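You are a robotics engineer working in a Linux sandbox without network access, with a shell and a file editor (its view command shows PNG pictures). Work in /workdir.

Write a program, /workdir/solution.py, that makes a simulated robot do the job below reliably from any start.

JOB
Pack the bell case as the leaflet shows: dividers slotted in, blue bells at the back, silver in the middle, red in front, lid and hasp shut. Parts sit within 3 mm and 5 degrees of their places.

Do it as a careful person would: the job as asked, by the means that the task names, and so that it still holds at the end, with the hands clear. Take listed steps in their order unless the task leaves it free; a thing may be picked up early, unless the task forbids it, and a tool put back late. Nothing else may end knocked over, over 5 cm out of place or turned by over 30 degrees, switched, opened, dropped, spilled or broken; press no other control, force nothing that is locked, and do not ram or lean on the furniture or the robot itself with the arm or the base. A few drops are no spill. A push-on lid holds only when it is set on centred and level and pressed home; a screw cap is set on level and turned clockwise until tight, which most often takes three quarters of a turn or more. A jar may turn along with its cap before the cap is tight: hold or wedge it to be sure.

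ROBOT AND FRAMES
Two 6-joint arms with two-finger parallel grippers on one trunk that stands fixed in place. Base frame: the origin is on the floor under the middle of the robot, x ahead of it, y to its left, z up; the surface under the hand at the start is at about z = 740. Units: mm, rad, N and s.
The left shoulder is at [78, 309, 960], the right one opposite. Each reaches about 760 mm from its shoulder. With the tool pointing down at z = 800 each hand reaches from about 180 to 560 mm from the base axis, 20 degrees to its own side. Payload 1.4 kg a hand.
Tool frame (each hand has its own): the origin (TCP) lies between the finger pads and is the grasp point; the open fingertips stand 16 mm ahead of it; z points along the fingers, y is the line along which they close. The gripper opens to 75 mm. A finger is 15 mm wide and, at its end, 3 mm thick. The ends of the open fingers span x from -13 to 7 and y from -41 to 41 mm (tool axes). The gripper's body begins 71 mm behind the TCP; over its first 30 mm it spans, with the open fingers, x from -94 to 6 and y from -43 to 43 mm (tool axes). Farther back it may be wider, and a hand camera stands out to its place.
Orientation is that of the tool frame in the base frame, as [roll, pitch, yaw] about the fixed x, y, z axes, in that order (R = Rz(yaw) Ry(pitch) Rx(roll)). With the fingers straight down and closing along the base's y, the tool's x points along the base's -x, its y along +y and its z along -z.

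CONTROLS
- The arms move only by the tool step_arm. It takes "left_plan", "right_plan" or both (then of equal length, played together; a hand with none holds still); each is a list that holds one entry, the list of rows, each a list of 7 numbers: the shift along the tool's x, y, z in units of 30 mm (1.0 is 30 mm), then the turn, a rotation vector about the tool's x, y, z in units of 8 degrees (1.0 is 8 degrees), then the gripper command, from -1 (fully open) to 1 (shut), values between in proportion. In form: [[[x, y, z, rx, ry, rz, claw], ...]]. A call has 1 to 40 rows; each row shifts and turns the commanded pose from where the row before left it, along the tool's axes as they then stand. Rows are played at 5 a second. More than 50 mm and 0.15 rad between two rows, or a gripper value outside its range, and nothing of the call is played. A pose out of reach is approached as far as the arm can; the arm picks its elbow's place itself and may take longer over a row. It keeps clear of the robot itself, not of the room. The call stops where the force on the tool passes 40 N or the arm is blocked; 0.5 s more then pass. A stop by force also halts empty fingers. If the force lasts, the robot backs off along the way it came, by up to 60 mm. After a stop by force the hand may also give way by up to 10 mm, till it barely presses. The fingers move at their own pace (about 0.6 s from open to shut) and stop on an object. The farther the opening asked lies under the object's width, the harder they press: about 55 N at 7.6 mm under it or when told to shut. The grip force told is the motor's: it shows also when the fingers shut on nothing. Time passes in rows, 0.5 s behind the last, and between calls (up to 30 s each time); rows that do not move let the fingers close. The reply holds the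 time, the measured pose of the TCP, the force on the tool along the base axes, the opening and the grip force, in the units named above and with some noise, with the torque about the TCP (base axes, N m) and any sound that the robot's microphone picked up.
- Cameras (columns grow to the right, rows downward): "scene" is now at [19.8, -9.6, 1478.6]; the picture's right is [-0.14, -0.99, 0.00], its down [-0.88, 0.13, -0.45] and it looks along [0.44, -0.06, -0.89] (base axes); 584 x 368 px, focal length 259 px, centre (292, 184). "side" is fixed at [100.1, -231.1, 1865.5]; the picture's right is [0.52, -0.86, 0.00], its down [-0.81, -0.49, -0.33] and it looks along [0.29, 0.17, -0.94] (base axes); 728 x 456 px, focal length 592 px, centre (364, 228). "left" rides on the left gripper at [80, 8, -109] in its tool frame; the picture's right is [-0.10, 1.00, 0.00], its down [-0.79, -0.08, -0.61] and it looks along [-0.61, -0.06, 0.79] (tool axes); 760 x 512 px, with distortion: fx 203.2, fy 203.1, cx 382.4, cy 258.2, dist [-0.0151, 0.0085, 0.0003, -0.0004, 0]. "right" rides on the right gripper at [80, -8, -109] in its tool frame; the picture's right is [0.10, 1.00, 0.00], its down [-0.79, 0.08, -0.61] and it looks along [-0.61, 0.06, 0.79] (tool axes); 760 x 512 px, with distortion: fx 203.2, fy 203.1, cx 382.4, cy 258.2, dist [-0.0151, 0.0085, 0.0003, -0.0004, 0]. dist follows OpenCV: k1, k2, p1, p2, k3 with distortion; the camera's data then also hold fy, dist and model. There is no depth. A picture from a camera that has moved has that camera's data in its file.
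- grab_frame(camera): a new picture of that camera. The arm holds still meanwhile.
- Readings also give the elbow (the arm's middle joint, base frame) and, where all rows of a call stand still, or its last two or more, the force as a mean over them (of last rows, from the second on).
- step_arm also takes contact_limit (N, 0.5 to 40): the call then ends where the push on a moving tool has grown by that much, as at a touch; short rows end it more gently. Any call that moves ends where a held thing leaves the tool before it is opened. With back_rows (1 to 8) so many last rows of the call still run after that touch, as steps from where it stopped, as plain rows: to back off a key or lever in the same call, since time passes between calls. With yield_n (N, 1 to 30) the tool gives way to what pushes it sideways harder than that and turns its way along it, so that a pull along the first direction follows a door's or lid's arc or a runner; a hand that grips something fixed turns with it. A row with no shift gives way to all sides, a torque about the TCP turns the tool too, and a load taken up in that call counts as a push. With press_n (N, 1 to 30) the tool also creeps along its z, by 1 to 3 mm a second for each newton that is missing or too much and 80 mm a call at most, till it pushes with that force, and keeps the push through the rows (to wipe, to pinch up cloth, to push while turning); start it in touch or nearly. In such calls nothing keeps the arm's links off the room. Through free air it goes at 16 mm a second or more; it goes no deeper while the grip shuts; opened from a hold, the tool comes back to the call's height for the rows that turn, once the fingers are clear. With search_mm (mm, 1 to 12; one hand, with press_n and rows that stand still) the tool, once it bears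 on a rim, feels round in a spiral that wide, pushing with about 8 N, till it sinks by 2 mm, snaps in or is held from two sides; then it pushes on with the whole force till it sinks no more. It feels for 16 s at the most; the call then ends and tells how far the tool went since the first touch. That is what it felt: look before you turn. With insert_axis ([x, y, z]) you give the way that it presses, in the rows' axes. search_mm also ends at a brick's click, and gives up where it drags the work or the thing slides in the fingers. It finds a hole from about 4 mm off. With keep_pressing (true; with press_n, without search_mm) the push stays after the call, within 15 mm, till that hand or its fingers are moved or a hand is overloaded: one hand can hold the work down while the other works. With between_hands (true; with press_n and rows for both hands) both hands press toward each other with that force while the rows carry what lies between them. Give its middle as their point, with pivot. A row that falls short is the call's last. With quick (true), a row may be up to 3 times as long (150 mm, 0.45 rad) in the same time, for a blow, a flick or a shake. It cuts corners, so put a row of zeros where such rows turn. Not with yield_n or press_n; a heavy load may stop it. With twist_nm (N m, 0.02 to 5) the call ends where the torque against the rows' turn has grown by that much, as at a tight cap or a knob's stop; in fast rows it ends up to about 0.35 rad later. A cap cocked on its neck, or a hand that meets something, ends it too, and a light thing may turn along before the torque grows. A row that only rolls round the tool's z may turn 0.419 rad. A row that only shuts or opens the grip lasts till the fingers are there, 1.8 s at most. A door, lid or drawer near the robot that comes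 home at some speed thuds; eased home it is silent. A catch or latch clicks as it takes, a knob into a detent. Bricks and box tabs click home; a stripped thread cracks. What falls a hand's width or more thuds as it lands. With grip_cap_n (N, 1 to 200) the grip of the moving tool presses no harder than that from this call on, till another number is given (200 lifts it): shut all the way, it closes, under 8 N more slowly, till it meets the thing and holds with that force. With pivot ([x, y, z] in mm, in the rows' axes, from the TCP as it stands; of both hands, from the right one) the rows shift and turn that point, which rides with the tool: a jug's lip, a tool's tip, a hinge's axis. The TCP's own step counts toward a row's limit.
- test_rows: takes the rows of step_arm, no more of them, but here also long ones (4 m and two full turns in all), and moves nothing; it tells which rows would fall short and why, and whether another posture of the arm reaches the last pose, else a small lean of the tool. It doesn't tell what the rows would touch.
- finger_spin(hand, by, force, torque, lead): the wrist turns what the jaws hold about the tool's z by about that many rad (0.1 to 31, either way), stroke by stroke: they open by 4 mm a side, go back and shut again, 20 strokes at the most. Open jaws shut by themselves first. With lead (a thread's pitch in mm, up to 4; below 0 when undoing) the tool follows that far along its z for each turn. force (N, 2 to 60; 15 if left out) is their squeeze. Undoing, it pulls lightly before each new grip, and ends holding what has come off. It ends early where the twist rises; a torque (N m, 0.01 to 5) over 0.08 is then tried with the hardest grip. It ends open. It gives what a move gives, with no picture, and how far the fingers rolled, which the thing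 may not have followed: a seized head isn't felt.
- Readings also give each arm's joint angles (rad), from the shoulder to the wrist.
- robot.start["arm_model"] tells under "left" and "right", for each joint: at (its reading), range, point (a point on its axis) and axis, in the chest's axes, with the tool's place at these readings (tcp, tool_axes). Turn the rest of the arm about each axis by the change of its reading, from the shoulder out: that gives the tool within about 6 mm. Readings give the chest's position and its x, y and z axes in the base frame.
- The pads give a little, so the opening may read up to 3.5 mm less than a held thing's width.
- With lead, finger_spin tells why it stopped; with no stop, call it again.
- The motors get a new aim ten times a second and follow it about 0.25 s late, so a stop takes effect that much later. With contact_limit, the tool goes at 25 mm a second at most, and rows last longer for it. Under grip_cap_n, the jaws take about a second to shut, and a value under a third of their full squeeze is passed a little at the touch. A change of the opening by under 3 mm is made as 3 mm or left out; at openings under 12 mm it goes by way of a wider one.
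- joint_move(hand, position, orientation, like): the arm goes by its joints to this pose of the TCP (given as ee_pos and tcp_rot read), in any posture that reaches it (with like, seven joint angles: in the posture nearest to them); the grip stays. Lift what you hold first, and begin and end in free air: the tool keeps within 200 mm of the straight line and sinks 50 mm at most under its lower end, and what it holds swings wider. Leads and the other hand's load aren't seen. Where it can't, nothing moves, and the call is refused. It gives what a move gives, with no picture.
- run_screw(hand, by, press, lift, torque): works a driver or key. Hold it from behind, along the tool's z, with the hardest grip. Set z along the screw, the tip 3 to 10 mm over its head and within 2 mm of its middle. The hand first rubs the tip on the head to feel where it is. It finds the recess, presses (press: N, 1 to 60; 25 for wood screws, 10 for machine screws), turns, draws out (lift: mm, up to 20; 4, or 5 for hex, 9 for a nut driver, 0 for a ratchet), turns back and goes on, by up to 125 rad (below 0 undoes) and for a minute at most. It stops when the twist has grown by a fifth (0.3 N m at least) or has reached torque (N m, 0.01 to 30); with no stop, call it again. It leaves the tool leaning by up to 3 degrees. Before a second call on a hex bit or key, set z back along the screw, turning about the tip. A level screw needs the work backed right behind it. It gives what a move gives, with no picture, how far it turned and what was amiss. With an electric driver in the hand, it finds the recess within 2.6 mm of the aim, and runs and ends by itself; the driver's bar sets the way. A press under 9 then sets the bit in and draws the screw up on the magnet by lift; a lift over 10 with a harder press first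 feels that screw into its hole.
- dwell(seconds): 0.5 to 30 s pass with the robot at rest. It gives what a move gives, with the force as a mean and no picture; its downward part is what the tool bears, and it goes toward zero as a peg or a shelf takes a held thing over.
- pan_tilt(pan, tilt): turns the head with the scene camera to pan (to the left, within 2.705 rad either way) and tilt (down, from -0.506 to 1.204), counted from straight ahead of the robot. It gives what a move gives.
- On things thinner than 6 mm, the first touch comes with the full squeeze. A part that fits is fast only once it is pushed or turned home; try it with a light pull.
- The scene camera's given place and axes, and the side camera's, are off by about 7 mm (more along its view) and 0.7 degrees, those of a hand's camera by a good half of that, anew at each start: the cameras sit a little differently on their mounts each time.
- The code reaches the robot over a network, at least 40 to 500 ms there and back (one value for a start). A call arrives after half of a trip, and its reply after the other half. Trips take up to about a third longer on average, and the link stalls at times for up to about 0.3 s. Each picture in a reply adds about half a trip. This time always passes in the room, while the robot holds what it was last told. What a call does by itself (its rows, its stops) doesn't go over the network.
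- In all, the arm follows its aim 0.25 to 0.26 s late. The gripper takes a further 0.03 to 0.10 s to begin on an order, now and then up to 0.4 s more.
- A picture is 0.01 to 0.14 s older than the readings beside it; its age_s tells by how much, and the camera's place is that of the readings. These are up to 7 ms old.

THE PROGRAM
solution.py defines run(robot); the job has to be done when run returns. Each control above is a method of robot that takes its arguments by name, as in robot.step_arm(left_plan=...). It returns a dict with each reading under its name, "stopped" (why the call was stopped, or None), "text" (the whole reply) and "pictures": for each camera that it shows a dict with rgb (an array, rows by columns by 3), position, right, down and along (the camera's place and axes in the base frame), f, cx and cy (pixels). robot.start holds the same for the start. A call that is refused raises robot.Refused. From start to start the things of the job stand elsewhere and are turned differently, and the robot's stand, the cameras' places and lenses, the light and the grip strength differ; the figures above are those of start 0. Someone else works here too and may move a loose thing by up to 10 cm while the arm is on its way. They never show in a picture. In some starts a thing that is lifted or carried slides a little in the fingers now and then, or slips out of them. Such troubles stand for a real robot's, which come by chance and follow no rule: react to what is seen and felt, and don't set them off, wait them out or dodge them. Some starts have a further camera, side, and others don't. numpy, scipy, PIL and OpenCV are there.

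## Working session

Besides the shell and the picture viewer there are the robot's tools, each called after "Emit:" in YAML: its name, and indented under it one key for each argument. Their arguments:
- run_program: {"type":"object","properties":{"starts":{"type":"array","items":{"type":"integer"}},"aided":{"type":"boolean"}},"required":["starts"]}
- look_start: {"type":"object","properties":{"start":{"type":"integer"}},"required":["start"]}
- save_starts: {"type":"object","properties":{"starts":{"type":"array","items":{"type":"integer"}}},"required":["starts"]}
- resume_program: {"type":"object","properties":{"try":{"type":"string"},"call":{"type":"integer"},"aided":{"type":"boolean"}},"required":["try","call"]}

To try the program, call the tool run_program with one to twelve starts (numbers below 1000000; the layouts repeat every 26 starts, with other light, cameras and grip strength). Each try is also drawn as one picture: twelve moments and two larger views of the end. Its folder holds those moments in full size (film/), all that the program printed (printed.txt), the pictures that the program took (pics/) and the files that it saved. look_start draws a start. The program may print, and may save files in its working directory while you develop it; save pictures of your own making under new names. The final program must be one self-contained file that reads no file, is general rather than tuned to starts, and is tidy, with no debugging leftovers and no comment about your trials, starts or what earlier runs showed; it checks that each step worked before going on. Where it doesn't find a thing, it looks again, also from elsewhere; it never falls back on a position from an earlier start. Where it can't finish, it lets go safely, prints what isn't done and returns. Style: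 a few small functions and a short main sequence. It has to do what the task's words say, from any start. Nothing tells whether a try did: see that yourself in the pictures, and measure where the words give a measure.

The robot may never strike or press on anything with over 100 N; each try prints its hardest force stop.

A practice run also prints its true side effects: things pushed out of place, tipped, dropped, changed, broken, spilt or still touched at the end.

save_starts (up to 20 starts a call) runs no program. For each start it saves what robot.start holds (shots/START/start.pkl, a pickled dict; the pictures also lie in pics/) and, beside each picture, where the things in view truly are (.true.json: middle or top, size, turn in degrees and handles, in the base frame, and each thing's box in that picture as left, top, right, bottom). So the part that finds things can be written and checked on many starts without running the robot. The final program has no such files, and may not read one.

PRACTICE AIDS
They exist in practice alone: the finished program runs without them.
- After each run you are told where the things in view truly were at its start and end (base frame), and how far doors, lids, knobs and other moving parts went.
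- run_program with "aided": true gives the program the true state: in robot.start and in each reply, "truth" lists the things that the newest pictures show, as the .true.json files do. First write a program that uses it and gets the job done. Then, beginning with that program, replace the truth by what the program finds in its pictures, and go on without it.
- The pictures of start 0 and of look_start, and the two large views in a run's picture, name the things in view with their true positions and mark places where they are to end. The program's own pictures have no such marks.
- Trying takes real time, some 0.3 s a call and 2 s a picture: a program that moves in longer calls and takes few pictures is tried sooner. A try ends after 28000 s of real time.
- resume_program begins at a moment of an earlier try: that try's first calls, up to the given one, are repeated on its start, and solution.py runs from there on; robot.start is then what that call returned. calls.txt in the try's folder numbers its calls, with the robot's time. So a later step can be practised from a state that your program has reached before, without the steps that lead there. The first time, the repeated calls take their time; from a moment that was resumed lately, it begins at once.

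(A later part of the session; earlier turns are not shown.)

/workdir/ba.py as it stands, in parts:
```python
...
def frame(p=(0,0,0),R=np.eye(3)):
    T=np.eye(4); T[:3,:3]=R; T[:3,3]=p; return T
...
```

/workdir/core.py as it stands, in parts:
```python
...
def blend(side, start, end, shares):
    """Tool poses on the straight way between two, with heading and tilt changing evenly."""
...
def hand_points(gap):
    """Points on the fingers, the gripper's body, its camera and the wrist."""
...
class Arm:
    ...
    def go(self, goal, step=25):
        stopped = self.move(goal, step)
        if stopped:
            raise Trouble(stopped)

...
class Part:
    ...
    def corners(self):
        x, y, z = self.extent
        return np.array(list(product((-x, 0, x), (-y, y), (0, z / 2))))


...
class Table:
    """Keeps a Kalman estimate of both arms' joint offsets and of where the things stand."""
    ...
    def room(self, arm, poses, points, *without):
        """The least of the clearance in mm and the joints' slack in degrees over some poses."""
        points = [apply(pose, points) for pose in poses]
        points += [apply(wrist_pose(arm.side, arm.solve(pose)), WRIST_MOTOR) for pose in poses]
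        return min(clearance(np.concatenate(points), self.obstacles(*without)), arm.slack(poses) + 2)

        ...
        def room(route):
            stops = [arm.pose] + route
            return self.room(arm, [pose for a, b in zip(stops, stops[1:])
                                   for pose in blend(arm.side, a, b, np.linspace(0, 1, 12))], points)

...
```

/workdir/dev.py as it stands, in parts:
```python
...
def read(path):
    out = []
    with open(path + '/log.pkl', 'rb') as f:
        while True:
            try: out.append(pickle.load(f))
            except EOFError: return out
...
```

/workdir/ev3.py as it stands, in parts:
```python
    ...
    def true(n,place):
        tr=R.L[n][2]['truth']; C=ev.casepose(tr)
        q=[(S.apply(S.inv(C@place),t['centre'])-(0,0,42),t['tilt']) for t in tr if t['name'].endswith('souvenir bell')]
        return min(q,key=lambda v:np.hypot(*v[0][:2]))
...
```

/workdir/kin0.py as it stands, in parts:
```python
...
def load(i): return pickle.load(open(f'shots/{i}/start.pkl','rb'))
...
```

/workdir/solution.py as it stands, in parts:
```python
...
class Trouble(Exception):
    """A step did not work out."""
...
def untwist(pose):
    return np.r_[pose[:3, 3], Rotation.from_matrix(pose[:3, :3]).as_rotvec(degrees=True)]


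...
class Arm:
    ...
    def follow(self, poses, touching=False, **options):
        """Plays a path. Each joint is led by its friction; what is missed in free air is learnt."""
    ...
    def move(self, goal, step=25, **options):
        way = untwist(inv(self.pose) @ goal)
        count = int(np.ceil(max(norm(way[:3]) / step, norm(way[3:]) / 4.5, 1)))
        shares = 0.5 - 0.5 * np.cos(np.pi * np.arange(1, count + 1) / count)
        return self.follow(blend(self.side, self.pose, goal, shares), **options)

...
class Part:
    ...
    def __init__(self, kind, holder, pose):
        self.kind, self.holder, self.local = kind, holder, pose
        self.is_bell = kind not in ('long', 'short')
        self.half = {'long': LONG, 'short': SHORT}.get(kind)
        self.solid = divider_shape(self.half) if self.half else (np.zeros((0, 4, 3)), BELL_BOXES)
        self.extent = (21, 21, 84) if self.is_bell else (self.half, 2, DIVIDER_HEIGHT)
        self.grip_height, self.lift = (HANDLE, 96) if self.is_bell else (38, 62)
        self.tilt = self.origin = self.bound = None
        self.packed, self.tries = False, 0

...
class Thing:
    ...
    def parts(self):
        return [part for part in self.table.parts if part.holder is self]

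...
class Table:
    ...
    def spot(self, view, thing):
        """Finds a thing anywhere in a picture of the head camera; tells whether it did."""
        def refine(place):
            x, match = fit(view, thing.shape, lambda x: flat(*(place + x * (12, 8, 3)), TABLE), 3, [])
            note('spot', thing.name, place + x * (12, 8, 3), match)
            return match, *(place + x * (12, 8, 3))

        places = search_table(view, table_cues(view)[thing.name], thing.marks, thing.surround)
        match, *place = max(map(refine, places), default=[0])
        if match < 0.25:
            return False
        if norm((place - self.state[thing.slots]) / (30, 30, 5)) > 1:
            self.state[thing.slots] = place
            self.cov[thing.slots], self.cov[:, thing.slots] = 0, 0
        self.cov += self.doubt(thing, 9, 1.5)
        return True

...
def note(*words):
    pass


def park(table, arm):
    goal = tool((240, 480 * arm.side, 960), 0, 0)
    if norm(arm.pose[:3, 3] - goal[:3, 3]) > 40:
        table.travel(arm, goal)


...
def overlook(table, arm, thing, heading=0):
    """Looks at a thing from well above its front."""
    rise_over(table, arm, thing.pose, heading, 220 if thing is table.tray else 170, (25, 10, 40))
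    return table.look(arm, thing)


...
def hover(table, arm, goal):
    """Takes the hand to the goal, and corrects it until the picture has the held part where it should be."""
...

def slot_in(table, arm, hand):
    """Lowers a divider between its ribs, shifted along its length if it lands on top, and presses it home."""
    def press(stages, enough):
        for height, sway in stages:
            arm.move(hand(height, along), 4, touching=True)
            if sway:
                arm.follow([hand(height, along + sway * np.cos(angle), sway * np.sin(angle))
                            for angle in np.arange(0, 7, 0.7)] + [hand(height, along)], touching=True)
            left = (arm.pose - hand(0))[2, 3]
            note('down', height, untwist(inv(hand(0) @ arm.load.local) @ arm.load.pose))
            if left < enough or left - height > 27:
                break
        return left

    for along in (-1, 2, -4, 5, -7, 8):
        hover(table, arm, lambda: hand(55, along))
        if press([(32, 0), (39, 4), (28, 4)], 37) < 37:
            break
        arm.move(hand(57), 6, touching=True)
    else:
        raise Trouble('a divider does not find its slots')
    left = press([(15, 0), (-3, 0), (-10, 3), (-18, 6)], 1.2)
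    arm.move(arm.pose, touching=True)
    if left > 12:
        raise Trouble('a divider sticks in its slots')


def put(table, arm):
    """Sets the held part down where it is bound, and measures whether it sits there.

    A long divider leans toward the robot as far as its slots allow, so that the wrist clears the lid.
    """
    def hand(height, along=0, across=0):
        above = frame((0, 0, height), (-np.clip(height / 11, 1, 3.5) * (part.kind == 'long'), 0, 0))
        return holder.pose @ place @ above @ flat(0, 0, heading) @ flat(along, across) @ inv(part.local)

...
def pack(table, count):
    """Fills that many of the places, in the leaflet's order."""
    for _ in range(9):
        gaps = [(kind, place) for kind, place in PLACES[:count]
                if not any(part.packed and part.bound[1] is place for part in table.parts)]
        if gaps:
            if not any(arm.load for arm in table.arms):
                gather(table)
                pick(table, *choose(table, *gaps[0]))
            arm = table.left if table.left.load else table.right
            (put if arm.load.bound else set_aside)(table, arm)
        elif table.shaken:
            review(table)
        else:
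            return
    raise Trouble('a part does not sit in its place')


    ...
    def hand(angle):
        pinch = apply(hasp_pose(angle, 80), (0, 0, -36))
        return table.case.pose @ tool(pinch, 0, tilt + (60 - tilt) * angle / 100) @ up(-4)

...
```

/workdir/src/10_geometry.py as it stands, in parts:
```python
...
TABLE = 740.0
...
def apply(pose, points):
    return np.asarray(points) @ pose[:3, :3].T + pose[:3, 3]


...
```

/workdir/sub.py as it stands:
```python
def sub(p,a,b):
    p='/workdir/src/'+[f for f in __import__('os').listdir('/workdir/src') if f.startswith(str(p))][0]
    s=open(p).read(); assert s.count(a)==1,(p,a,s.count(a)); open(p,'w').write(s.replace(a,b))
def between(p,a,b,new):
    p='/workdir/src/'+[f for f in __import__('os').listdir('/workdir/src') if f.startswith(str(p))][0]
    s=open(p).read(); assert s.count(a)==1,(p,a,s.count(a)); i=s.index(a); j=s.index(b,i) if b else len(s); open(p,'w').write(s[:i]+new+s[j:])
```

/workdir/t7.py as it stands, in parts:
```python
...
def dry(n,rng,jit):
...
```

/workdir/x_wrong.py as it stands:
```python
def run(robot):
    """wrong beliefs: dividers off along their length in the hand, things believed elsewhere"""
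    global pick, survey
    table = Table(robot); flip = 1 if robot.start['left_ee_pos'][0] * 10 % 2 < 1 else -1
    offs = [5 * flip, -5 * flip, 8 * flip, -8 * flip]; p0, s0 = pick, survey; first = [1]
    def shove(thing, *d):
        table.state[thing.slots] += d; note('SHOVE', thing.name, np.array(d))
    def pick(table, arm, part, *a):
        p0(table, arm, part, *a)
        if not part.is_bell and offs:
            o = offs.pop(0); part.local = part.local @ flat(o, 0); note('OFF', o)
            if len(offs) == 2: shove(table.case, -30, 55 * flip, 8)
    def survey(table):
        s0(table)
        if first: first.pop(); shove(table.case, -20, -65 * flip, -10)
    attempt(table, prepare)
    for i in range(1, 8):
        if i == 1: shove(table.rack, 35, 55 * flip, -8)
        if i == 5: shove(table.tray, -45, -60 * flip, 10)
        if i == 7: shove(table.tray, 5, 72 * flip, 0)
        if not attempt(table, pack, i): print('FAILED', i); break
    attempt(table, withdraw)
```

View /workdir/runs/047_start64/film.png

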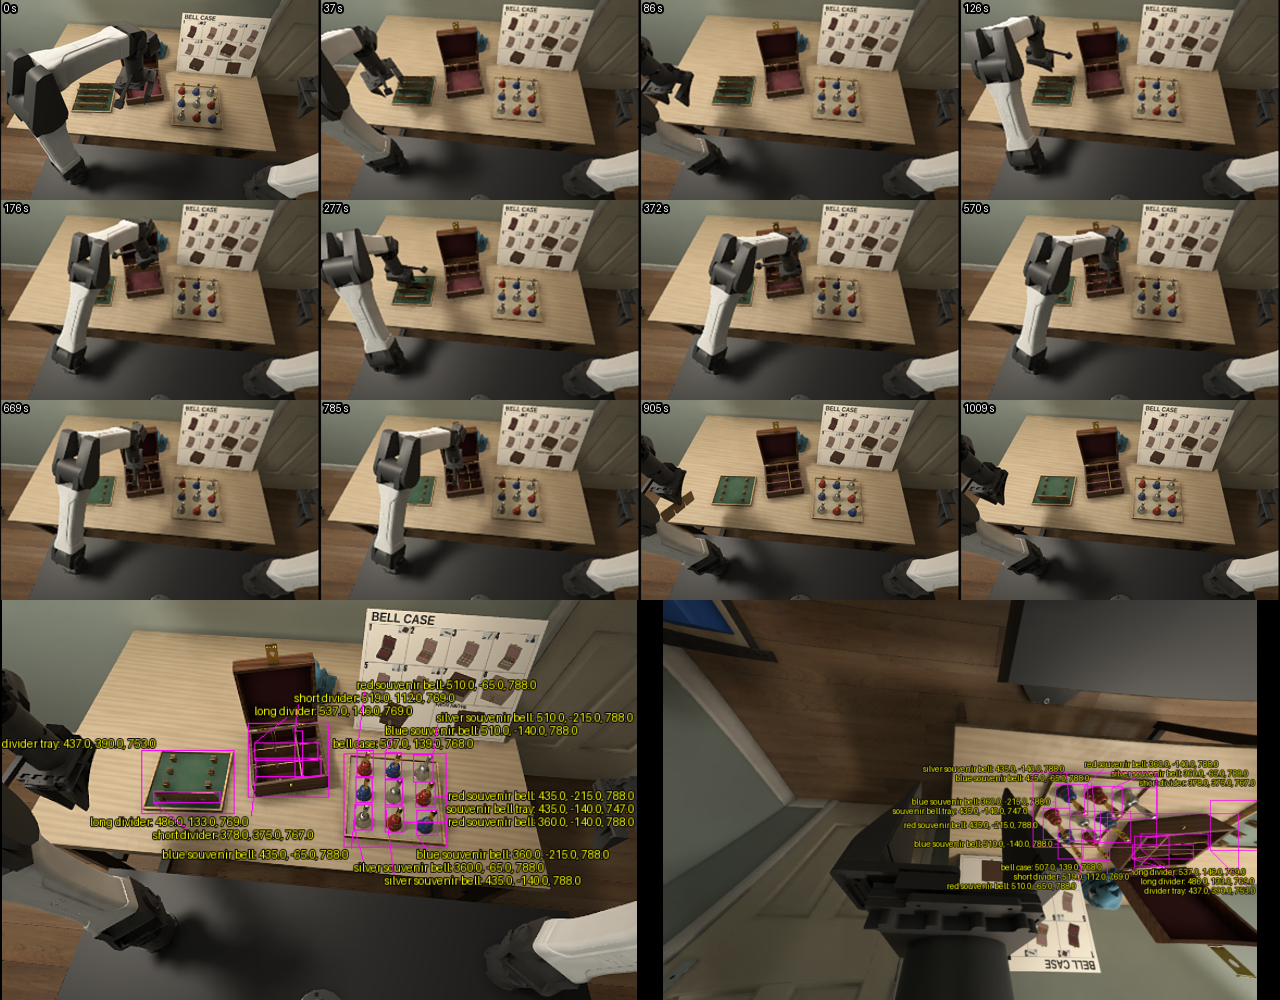

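```bash
cd /workdir && cat > t22.py <<'E'
import glob,json,re,numpy as np
# where the dividers truly stand in the rack
for f in sorted(glob.glob('shots/*/pics/*scene.true.json'))[:30]:
    d=json.load(open(f))
    L=d if isinstance(d,list) else d.get('things',d)
    if f==sorted(glob.glob('shots/*/pics/*scene.true.json'))[0]: print(json.dumps(L)[:700])
    break
E
python3 t22.py; ls shots | tr '\n' ' '; echo; cat sub.py; cat build.py | head -60
```

```text
[{"name": "bell case", "centre": [443.0, 59.0, 768.0], "size": [189.0, 179.0, 56.0], "yaw": -86.0, "tilt": 0, "foot_top_z": [740.0, 796.0], "box": [218, 133, 287, 198]}, {"name": "long divider", "centre": [447.0, 333.0, 767.0], "size": [171.0, 2.0, 42.0], "yaw": -101.0, "tilt": 0, "foot_top_z": [746.0, 788.0], "box": [133, 171, 193, 181]}, {"name": "short divider", "centre": [368.0, 349.0, 767.0], "size": [153.0, 2.0, 42.0], "yaw": -101.0, "tilt": 180, "foot_top_z": [746.0, 788.0], "box": [127, 195, 184, 204]}, {"name": "long divider", "centre": [407.0, 341.0, 767.0], "size": [171.0, 2.0, 42.0], "yaw": -101.0, "tilt": 0, "foot_top_z": [746.0, 788.0], "box": [128, 182, 190, 192]}, {"name": "s
0 1 10 11 12 13 14 15 16 17 18 19 2 20 21 22 23 24 25 3 4 5 6 7 8 9 
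def sub(p,a,b):
    p='/workdir/src/'+[f for f in __import__('os').listdir('/workdir/src') if f.startswith(str(p))][0]
    s=open(p).read(); assert s.count(a)==1,(p,a,s.count(a)); open(p,'w').write(s.replace(a,b))
def between(p,a,b,new):
    p='/workdir/src/'+[f for f in __import__('os').listdir('/workdir/src') if f.startswith(str(p))][0]
    s=open(p).read(); assert s.count(a)==1,(p,a,s.count(a)); i=s.index(a); j=s.index(b,i) if b else len(s); open(p,'w').write(s[:i]+new+s[j:])
import glob,sys,ast,re
src=''.join(open(f).read() for f in sorted(glob.glob('/workdir/src/*.py'))).rstrip()+'\n'
open('/workdir/core.py','w').write(src)
def clean(src):
    drop=set()
    for node in ast.walk(ast.parse(src)):
        if (isinstance(node,ast.Expr) and isinstance(node.value,ast.Call) and getattr(node.value.func,'id','')=='note'
                or isinstance(node,ast.FunctionDef) and node.name=='note'):
            drop|=set(range(node.lineno,node.end_lineno+1))
    out=''.join(l for i,l in enumerate(src.splitlines(True),1) if i not in drop)
    return re.sub(r'\n{4,}','\n\n\n',out)
mode=sys.argv[1] if len(sys.argv)>1 else ''
if mode=='final': open('/workdir/solution.py','w').write(clean(src))
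if mode=='dev':
    extra=open(sys.argv[2]).read() if len(sys.argv)>2 else ''
    open('/workdir/solution.py','w').write(src+'\n\nimport sys; sys.path.insert(0,"/workdir"); import dev\n'+extra+'\n_run=run\ndef run(robot):\n    dev.hook(globals()); _run(dev.Logged(robot))\n')
```

```bash
cd /workdir && for f in runs/04[0-7]*/notes.txt runs/03[4-8]*/notes.txt; do echo -n "$(dirname $f | cut -c6-) : "; grep -E "measure (long|short)|grip 1|grip 2|grip 0" $f | awk '/measure/{a=b;b=$4" "$5$6} /grip/{printf "(%s | %s) ", a, b}'; echo; done | sed 's/\[//g' | cut -c1-200
```

```text
040_start28 : (0.56 0.0 | 0.64 0.0) (0.87 0.1 | 0.76 -0.1-0.0) (0.69 -0.10.0 | 0.84 0.0) (0.87 0.4 | 0.71 -0.00.0) (0.40 0.1 | 0.90 0.00.0) (0.40 0.1 | 0.90 0.00.0) (0.40 0.1 | 0.90 0.00.0) (0.40 0.1 
040_start29 : (0.73 -0.2-0.0 | 0.62 0.1) (0.69 -0.20.0 | 0.62 -0.10.0) (0.77 -0.40.0 | 0.63 0.2) (0.75 -0.10.0 | 0.62 0.1) (0.34 0.6 | 0.72 0.00.0) (0.34 0.6 | 0.72 0.00.0) (0.34 0.6 | 0.72 0.00.0) (0
040_start30 : (0.70 0.40.1 | 0.64 0.2) (0.74 0.60.1 | 0.65 0.60.1) (0.79 -0.50.1 | 0.65 0.2) (0.84 -0.10.0 | 0.66 -0.1-0.0) (0.38 0.0 | 0.87 0.00.0) (0.38 0.0 | 0.87 0.00.0) (0.38 0.0 | 0.87 0.00.0) (
040_start31 : (0.79 0.0 | 0.68 0.0) (0.68 0.3 | 0.58 -0.00.1) (0.81 -0.2-0.0 | 0.66 -0.0-0.0) (0.79 0.0 | 0.60 0.0) (0.30 0.1 | 0.91 0.0) (0.30 0.1 | 0.91 0.0) (0.30 0.1 | 0.91 0.0) (0.30 0.1 | 0.91 0
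040_start32 : (0.84 -0.10.1 | 0.71 0.10.0) (0.82 -0.00.0 | 0.67 0.10.0) (0.85 0.5 | 0.69 -0.1-0.0) (0.79 0.70.1 | 0.63 -0.00.1) (0.37 0.3 | 0.86 0.00.0) (0.37 0.3 | 0.86 0.00.0) (0.37 0.3 | 0.86 0.00.
040_start33 : (0.70 -0.00.1 | 0.63 0.10.0) (0.68 0.0 | 0.57 -0.00.1) (0.78 -0.20.0 | 0.66 0.0) (0.78 0.0 | 0.64 -0.0-0.0) (0.35 -0.20.0 | 0.88 0.0) (0.35 -0.20.0 | 0.88 0.0) (0.35 -0.20.0 | 0.88 0.0) 
040_start34 : (0.85 -0.10.1 | 0.71 -0.00.0) (0.83 -0.10.1 | 0.63 0.10.0) (0.82 0.2 | 0.70 -0.00.0) (0.83 0.10.0 | 0.67 -0.1-0.0) (0.36 0.2 | 0.90 0.0) (0.36 0.2 | 0.90 0.0) (0.36 0.2 | 0.90 0.0) (0.36
040_start38 : (0.82 -0.00.1 | 0.76 -0.00.0) (0.72 0.00.1 | 0.63 -0.10.0) (0.82 -0.10.0 | 0.67 -0.00.0) (0.82 0.1 | 0.68 0.0) (0.36 0.2 | 0.93 0.00.0) (0.36 0.2 | 0.93 0.00.0) (0.36 0.2 | 0.93 0.00.0) 
040_start50 : (0.78 -0.10.1 | 0.72 0.00.0) (0.84 -0.10.1 | 0.75 -0.00.1) (0.84 0.5 | 0.67 -0.10.1) (0.80 0.3 | 0.61 0.1) (0.35 0.0 | 0.85 0.00.0) (0.35 0.0 | 0.85 0.00.0) (0.35 0.0 | 0.85 0.00.0) (0.3
040_start53 : (0.74 0.00.0 | 0.62 0.10.0) (0.75 -0.20.0 | 0.67 -0.00.0) (0.78 -0.00.0 | 0.65 0.1) (0.80 0.20.0 | 0.64 -0.1-0.0) (0.29 0.0 | 0.84 0.00.0) (0.29 0.0 | 0.84 0.00.0) (0.29 0.0 | 0.84 0.00.
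042_start53 : 
043_start53 : 
045_start64 : (0.86 0.20.1 | 0.74 0.1) (0.87 0.7 | 0.79 -0.10.0) (0.85 0.40.0 | 0.71 -0.0-0.0) (0.85 -0.20.0 | 0.70 0.1) (0.43 0.1 | 0.91 0.00.0) (0.43 0.1 | 0.91 0.00.0) (0.43 0.1 | 0.91 0.00.0) 
045_start71 : (0.85 -0.1-0.0 | 0.75 0.0) (0.73 -0.10.1 | 0.68 -0.10.0) (0.85 0.1 | 0.67 -0.1-0.0) (0.83 0.5 | 0.66 -0.20.1) (0.33 -0.40.1 | 0.87 0.00.0) (0.33 -0.40.1 | 0.87 0.00.0) (0.33 -0.40.1 | 0.
047_start2 : (0.61 0.40.0 | 0.58 -0.1-0.0) (0.88 -0.1-0.0 | 0.79 0.1) (0.81 0.2 | 0.67 -0.10.0) (0.82 0.7 | 0.63 -0.1-0.0) (0.33 0.1 | 0.91 0.00.0) (0.33 0.1 | 0.91 0.00.0) (0.33 0.1 | 0.91 0.00.0) (0
047_start29 : (0.64 -0.0-0.0 | 0.61 0.0) (0.69 -0.30.0 | 0.65 0.00.0) (0.76 -0.0-0.0 | 0.58 -0.00.0) (0.77 -0.00.0 | 0.63 0.1) (0.24 -0.10.2 | 0.73 0.00.0) (0.24 -0.10.2 | 0.73 0.00.0) (0.24 -0.10.2 |
047_start64 : (0.85 -0.1-0.0 | 0.72 0.1) (0.88 0.20.0 | 0.79 -0.1-0.0) (0.88 0.1 | 0.69 0.00.0) (0.83 0.1 | 0.68 -0.10.0) 
047_start71 : (0.72 -0.20.1 | 0.64 0.10.0) 
035_start17 : ( | ) ( | ) ( | ) ( | ) ( | ) 
036_start17 : ( | ) ( | ) ( | ) ( | ) ( | ) ( | ) ( | ) 
037_start15 : (0.76 -0.00.0 | 0.74 0.00.0) (0.85 0.4 | 0.72 -0.60.1) (0.80 0.8 | 0.70 0.00.0) (0.73 -0.2-0.1 | 0.56 0.1) (0.29 0.2 | 0.90 0.00.0) (0.29 0.2 | 0.90 0.00.0) (0.29 0.2 | 0.90 0.00.0) (0.2
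037_start18 : (0.84 -0.30.1 | 0.79 0.0) (0.80 -0.10.0 | 0.74 -0.00.0) (0.88 -0.10.0 | 0.72 -0.10.0) (0.80 0.80.1 | 0.66 -0.30.1) (0.29 0.3 | 0.91 0.00.0) (0.29 0.3 | 0.91 0.00.0) (0.29 0.3 | 0.91 0.00
037_start22 : (0.66 -0.10.0 | 0.77 0.2) (0.78 -0.30.0 | 0.66 0.0) (0.78 -0.1-0.0 | 0.65 0.1) (0.76 0.1 | 0.63 -0.0-0.0) (0.29 0.1 | 0.78 0.0) (0.29 0.1 | 0.78 0.0) (0.29 0.1 | 0.78 0.0) (0.29 0.1 | 0.
037_start23 : (0.85 -0.0-0.0 | 0.82 -0.0-0.0) (0.81 -0.10.0 | 0.74 0.00.0) (0.66 -0.5-0.0 | 0.74 0.20.1) (0.85 0.3 | 0.69 -0.20.0) (0.35 0.2 | 0.89 0.00.0) (0.35 0.2 | 0.89 0.00.0) (0.35 0.2 | 0.89 0.
037_start25 : (0.73 0.30.0 | 0.68 -0.10.0) (0.81 -0.10.1 | 0.68 0.0) (0.82 -0.20.0 | 0.67 -0.00.0) (0.85 -0.10.0 | 0.60 0.10.0) (0.40 -0.00.1 | 0.90 0.00.0) (0.40 -0.00.1 | 0.90 0.00.0) (0.40 -0.00.1 
037_start28 : (0.56 0.0 | 0.61 0.0) (0.89 0.2 | 0.81 -0.20.0) (0.69 0.2 | 0.81 -0.10.0) (0.89 -0.1-0.0 | 0.73 0.2) (0.42 0.0 | 0.92 0.0) (0.42 0.0 | 0.92 0.0) (0.42 0.0 | 0.92 0.0) (0.42 0.0 | 0.92 0.
037_start29 : (0.72 -0.2-0.0 | 0.63 0.1) (0.69 -0.2-0.0 | 0.64 0.00.0) (0.77 -0.00.0 | 0.63 0.1) (0.74 -0.20.0 | 0.64 0.2) (0.33 0.5 | 0.74 0.00.0) (0.33 0.5 | 0.74 0.00.0) (0.33 0.5 | 0.74 0.00.0) (0
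037_start42 : (0.86 0.0 | 0.74 0.1) (0.76 -0.30.0 | 0.66 0.1) (0.83 0.1 | 0.63 0.1) (0.82 0.2 | 0.59 0.0) (0.36 0.6 | 0.90 0.00.0) (0.36 0.6 | 0.90 0.00.0) (0.36 0.6 | 0.90 0.00.0) (0.36 0.6 | 0.90 0.
037_start46 : (0.78 -0.2-0.0 | 0.81 0.1) (0.74 -0.40.0 | 0.57 0.3) (0.86 -0.10.0 | 0.70 0.1) (0.86 0.2 | 0.63 0.1) (0.42 0.0 | 0.90 0.0) (0.42 0.0 | 0.90 0.0) (0.42 0.0 | 0.90 0.0) (0.42 0.0 | 0.90 0.
037_start47 : (0.82 -0.00.0 | 0.73 -0.00.1) (0.77 -0.00.1 | 0.64 -0.10.0) (0.84 -0.1-0.1 | 0.69 -0.1-0.0) (0.30 -1.80.4 | 0.44 -0.11.3) (0.31 0.0 | 0.89 0.0) (0.31 0.0 | 0.89 0.0) (0.31 0.0 | 0.89 0.0
038_start28 : 
```

```bash
cd /workdir && cp -r src src_ctx9 && cat t7.py lay.py; cat runs/04[05]*/notes.txt | grep travel | awk '{print int($5/3)*3, $4}' | sort -n | uniq -c
```

```text
"""offline dry run of the whole job: t7.py seed jitter layouts...  (kinematics only; reports the least true room per step)"""
import sys,core
from lay import *
np.set_printoptions(precision=0,suppress=True)
REAL_LOW=np.array([-148.0,-88,25,-88,2,-118]); 
def dry(n,rng,jit):
    tb=layout(n); moved=''
    if jit:
        th=[tb.case,tb.rack,tb.tray][rng.integers(3) if jit>1 else 0]; old=tb.state.copy()
        while True:
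            a=rng.uniform(0,6.28); d=rng.uniform(40,100)*np.array([np.cos(a),np.sin(a)]); tb.state[:]=old; tb.state[th.slots]+=[*d,0]
            pts=apply(th.pose,th.bare[0][:,0]); other=[box((-h,-k,0),(h,k,99),t.pose) for t,h,k in ((tb.case,86,95),(tb.rack,90,100),(tb.tray,120,120)) if t is not th]
            if clearance(pts,other)>10 and pts[:,0].min()>255: break
        moved='%s%s'%(th.name,d)
    tb.parts+=[Part(kind, tb.rack, flat(x, 0, 90, TRAY_FLOOR)) for kind, x in (('long', 60), ('long', 20), ('short', -20), ('short', -60))]
    log=[]; cur=[None]
    def follow(s,poses,touching=False,**o):
        for p in poses:
            j=s.solve(p); sl=min((j-REAL_LOW).min(),(JOINT_HIGH-j).min())
            pts=hand_points(s.opening); far=pts[pts[:,2]<-30]; P=np.r_[apply(p,far),apply(wrist_pose(s.side,j),WRIST_MOTOR+(6,0,0))]
            ob=tb.obstacles(); c=clearance(P,[b for b in ob if not any(b is x for x in BODY)]) if cur[0] not in ('lid',) else 99
            log.append((cur[0],sl,c,clearance(P,BODY),j[2]))
            s.joints=s.aim=j
    Arm.follow=follow
    Arm.settle=lambda s,goal,*a: follow(s,[goal])
    def grip(s,o,f=200): s.opening=o; s.gap=max(o,25 if f==10 else 0 if cur[0]=='hasp' else 1.5 if cur[0][0] in 'lh' or cur[0].startswith('sh') else 11)
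    Arm.grip=grip; Arm.view=lambda s:None; Table.look=lambda *a:None; Table.measure=lambda *a,**k:0.6
    Arm.reaches=lambda s,poses: s.slack(poses)>-3 and clearance(np.concatenate([apply(p,hand_points(0)) for p in poses]),BODY)>-12
    def mh(t,a): t.hasp=80 if not hasattr(t,'seen') else 0; t.seen=1
    core.measure_hasp=mh; plans=[]
    core.note=lambda *w: plans.append((cur[0],w[1][0],w[2],w[4])) if w[0]=='plan' else None
    tb.robot._last={'text':'','left_force':0,'right_force':0}
    for a in tb.arms: a.joints=a.aim=a.solve(tool((240,480*a.side,960),0,0))
    steps=[('%s%d'%(k[:3] if k in COLOURS else k,i+1),pack,i+1) for i,(k,p) in enumerate(PLACES)]+[('review',review),('lid',close_lid),('hasp',close_hasp),('end',withdraw)]
    out=[]
    for name,f,*a in steps:
        cur[0]=name
        try: f(tb,*a)
        except Trouble as e: out.append('%s:TROUBLE %s'%(name,e)); break
        m=np.array([l[1:] for l in log if l[0]==name]).min(0)
        if m[0]<2 or m[1]<3 or m[2]<-3 or m[3]<36: out.append('%s[j%.0f c%.0f b%.0f e%.0f]%s'%(name,*m,''.join(' %s%d:%.0f'%(p[1],p[3],p[2]) for p in plans if p[0]==name)))
    print(n,moved,'|',' '.join(out),flush=True)
rng=np.random.default_rng(int(sys.argv[1]))
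for n in sys.argv[3:]: dry(int(n),rng,int(sys.argv[2]))
import json,pickle,numpy as np,core
from core import *
class Fake:
    def __init__(s,n): s.start=pickle.load(open(f'/workdir/shots/{n}/start.pkl','rb'))
def truth(n):
    import glob
    out={}
    for f in sorted(glob.glob(f'/workdir/shots/{n}/pics/*.true.json')):
        for t in json.load(open(f))['things']: out[(t['name'],tuple(t['centre']))]=t
    return list(out.values())
def layout(n):
    T=truth(n); tb=Table(Fake(n))
    def g(name): return next(t for t in T if t['name']==name)
    c=g('bell case'); h=(c['yaw']+90+180)%360-180; tb.state[tb.case.slots]=[*apply(flat(*c['centre'][:2],h),(4,0,0))[:2],h]
    D=[t for t in T if t['name'].endswith(' divider')]; tb.state[tb.rack.slots]=[*np.mean([t['centre'] for t in D],0)[:2],(D[0]['yaw']+180)%180-90]
    B=[t for t in T if t['name'].endswith('souvenir bell')]; tb.state[tb.tray.slots]=[*np.mean([t['centre'] for t in B],0)[:2],(np.median([(t['yaw']+45)%90 for t in B])-45)]
    for t in T:
        if t['name'].endswith('souvenir bell'):
            q=apply(inv(tb.tray.pose),t['centre']); tb.parts.append(Part(t['name'].split()[0],tb.tray,flat(q[0],q[1],0,6)))
    return tb
      1 -18 1
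      5 0 1
      1 0 3
      8 3 1
      1 3 3
     15 6 1
      7 6 3
     40 9 1
     28 9 3
     68 12 1
     28 12 3
     53 15 1
      5 15 3
     82 18 1
     32 21 1
      4 21 3
     10 24 1
     15 27 1
     28 30 1
     81 33 1
      8 36 1
      6 39 1
      5 42 1
      7 45 1
      1 48 1
      2 51 1
      1 54 1
```

```bash
cd /workdir && cat > t23.py <<'E'
import sys,core
src=open('t7.py').read().split("rng=np.random")[0]
exec(src)
def travel(self, arm, goal):
    def rooms(route):
        stops = [arm.pose] + route
        poses=[pose for a, b in zip(stops, stops[1:]) for pose in blend(arm.side, a, b, np.linspace(0, 1, 12))]
        mid=[pose for pose in poses if min(norm((pose - end)[:3, 3]) for end in (arm.pose, goal)) > 50]
        return self.room(arm,poses,points), self.room(arm,mid,points) if mid else 99
    points = hand_points(max(arm.gap, arm.opening))
    if arm.load: points = np.r_[points, apply(arm.load.local, arm.load.corners())]
    height = max(arm.pose[2, 3], goal[2, 3], TABLE + 150)
    turned = frame(arm.pose[:3, 3] - goal[:3, 3]) @ goal
    routes = [[goal]] + [[frame((-back, 0, height - pose[2, 3])) @ pose for pose in (first, goal)] + [goal]
                         for first in (arm.pose, turned) for back in (0, 40, 80, 120, 160)]
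    enough = min(self.room(arm, [arm.pose, goal], points) - 2, 15)
    R=[rooms(r) for r in routes]
    old=max(range(11),key=lambda i:min(R[i][0],enough))
    new=max(range(11),key=lambda i:(min(R[i][0],enough),min(R[i][1],12)))
    if R[old][1]<12: print('   ',arm.name,arm.load and arm.load.kind,'enough %.0f'%enough,'old',old,np.array(R[old]),'new',new,np.array(R[new]))
    for pose in routes[new]: arm.go(pose)
Table.travel=travel
rng=np.random.default_rng(0)
for n in sys.argv[1:]: dry(int(n),rng,0)
E
python3 build.py; (timeout 560 python3 t23.py 19 21 0 2 4 6 8 10 12 > /tmp/a.txt &  timeout 560 python3 t23.py 1 3 5 7 9 11 13 15 17 > /tmp/b.txt; wait); cat /tmp/a.txt /tmp/b.txt | cut -c1-150
```

```text
    left silver enough 10 old 0 [11. 11.] new 1 [12. 12.]
    left red enough 10 old 0 [11. 11.] new 1 [12. 12.]
    right red enough 10 old 0 [12. 12.] new 1 [12. 12.]
    right red enough 10 old 0 [11. 11.] new 1 [12. 12.]
19  | long1[j17 c0 b73 e62] l5:2
    right silver enough 10 old 0 [11. 11.] new 1 [12. 12.]
    right red enough 9 old 0 [11. 11.] new 1 [11. 12.]
    right red enough 10 old 0 [11. 11.] new 1 [12. 12.]
    right red enough 10 old 0 [11. 11.] new 1 [12. 12.]
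21  | lid[j29 c99 b-4 e108] hasp[j17 c-2 b-13 e65]
    right red enough 10 old 0 [11. 11.] new 1 [12. 12.]
    right red enough 10 old 0 [11. 11.] new 1 [12. 12.]
0  | blu7[j26 c-1 b18 e52] r40:2 r40:2 lid[j43 c99 b-4 e80]
    right silver enough 10 old 0 [10. 10.] new 2 [12. 14.]
    right red enough 10 old 0 [12. 12.] new 1 [12. 12.]
    right red enough 10 old 0 [11. 11.] new 1 [12. 12.]
2  | lid[j31 c99 b-4 e56]
    right silver enough 10 old 0 [12. 12.] new 1 [12. 12.]
    left red enough 9 old 0 [11. 11.] new 1 [11. 12.]
4  | long1[j17 c2 b78 e50] l5:4 blu7[j17 c3 b22 e67] r24:-23 l40:-1 r24:-23 l40:8
    right silver enough 10 old 0 [11. 11.] new 1 [12. 12.]
    right silver enough 10 old 0 [12. 12.] new 1 [12. 12.]
    right red enough 10 old 0 [11. 11.] new 1 [12. 12.]
    right red enough 10 old 0 [11. 11.] new 1 [12. 12.]
    right red enough 10 old 0 [11. 11.] new 1 [12. 12.]
6  | long1[j17 c3 b75 e54] l15:4
    right silver enough 10 old 0 [11. 11.] new 1 [12. 12.]
    right red enough 10 old 0 [11. 11.] new 1 [12. 12.]
    right red enough 10 old 0 [11. 11.] new 1 [12. 12.]
    right red enough 10 old 0 [11. 11.] new 1 [12. 12.]
8  | long1[j17 c3 b72 e46] l15:3
    right red enough 10 old 0 [11. 11.] new 1 [12. 12.]
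10  | 
12  | blu7[j17 c2 b17 e51] r24:-23 l40:-20 r24:-23 l40:3
    right silver enough 10 old 0 [12. 12.] new 1 [12. 12.]
    right red enough 10 old 0 [11. 11.] new 1 [12. 12.]
    right red enough 10 old 0 [11. 11.] new 1 [12. 12.]
1  | long1[j17 c2 b73 e96] l5:4 lid[j26 c99 b-4 e107] hasp[j18 c-2 b9 e142]
    left silver enough 10 old 0 [12. 12.] new 1 [12. 12.]
    right silver enough 10 old 0 [11. 11.] new 1 [12. 12.]
    right red enough 8 old 0 [10. 11.] new 1 [10. 12.]
    right red enough 10 old 0 [10. 10.] new 1 [12. 12.]
3  | long1[j18 c2 b107 e78] l15:3 lid[j29 c99 b-4 e90]
    right red enough 8 old 0 [10. 12.] new 1 [10. 12.]
    right red enough 10 old 0 [11. 11.] new 1 [12. 12.]
5  | 
    right silver enough 10 old 0 [12. 12.] new 1 [12. 12.]
    right red enough 10 old 0 [11. 11.] new 1 [12. 12.]
    right red enough 10 old 0 [11. 11.] new 1 [12. 12.]
7  | long1[j17 c2 b68 e92] l15:3 lid[j33 c99 b-4 e103]
    right silver enough 10 old 0 [12. 12.] new 1 [12. 12.]
    right red enough 10 old 0 [11. 11.] new 1 [12. 12.]
    right red enough 10 old 0 [11. 11.] new 1 [12. 12.]
9  | long1[j17 c2 b74 e80] l5:4 lid[j32 c99 b-4 e94]
    right red enough 10 old 0 [11. 11.] new 1 [12. 12.]
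    right red enough 10 old 0 [11. 11.] new 1 [12. 12.]
11  | long1[j17 c1 b95 e53] l5:2
    right silver enough 10 old 0 [12. 12.] new 1 [12. 12.]
    right red enough 10 old 0 [11. 11.] new 1 [12. 12.]
    right red enough 10 old 0 [11. 11.] new 1 [12. 12.]
13  | 
    left long enough 11 old 2 [12. 12.] new 3 [13. 38.]
    right silver enough 10 old 0 [12. 12.] new 1 [12. 12.]
    right red enough 10 old 0 [11. 11.] new 1 [12. 12.]
    right red enough 10 old 0 [11. 11.] new 1 [12. 12.]
15  | lid[j40 c99 b-4 e95]
    right silver enough 10 old 0 [11. 11.] new 1 [12. 12.]
    left red enough 10 old 0 [11. 11.] new 1 [11. 12.]
    right red enough 10 old 0 [12. 12.] new 1 [12. 12.]
    right red enough 10 old 0 [11. 11.] new 1 [12. 12.]
17  | long1[j17 c2 b78 e65] l5:3
```

```bash
cd /workdir && python3 - <<'E'
from sub import *
sub(50,"""        self.kind, self.holder, self.local = kind, holder, pose
""","""        self.kind, self.holder, self.local, self.home = kind, holder, pose, (holder, pose)
""")
sub(50,"""            self.state[thing.slots] = place
""","""            self.state[thing.slots], thing.usual_match = place, 0
""")
between(60,"def slot_in(table, arm, hand):","def put(table, arm):",'''def slot_in(table, arm, hand):
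    """Lowers a divider between its ribs, shifted along its length if it lands on top, and presses it home.

    One that will not go in may have turned in the fingers, so it is sent back to the rack for a new grasp.
    """
    def press(stages, enough):
        for height, sway in stages:
            arm.move(hand(height, along), 4, touching=True)
            if sway:
                arm.follow([hand(height, along + sway * np.cos(angle), sway * np.sin(angle))
                            for angle in np.arange(0, 7, 0.7)] + [hand(height, along)], touching=True)
            left = (arm.pose - hand(0))[2, 3]
            note('down', height, untwist(inv(hand(0) @ arm.load.local) @ arm.load.pose))
            if left < enough or left - height > 27:
                break
        return left

    for along in (-1, 2, -4, 5):
        hover(table, arm, lambda: hand(55, along))
        if press([(32, 0), (39, 4), (28, 4)], 37) < 37:
            left = press([(15, 0), (-3, 0), (-10, 3), (-18, 6)], 1.2)
            arm.move(arm.pose, touching=True)
            if left < 12:
                return
            break
        arm.move(hand(57), 6, touching=True)
    arm.load.bound = arm.load.home
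    raise Trouble('a divider does not go into its slots')


''')
sub(60,'''    """Fills that many of the places, in the leaflet's order."""
''','''    """Fills that many of the places, in the leaflet's order."""
    for thing, arm in ((table.rack, table.left), (table.case, table.left), (table.tray, table.right)):
        if not thing.usual_match and (thing.parts() or thing is table.case):
            overlook(table, arm, thing)
            park(table, arm)
''')
E
python3 build.py dev x_wrong.py && python3 -c "import ast;ast.parse(open('solution.py').read())"
```

```text
(no output)
```

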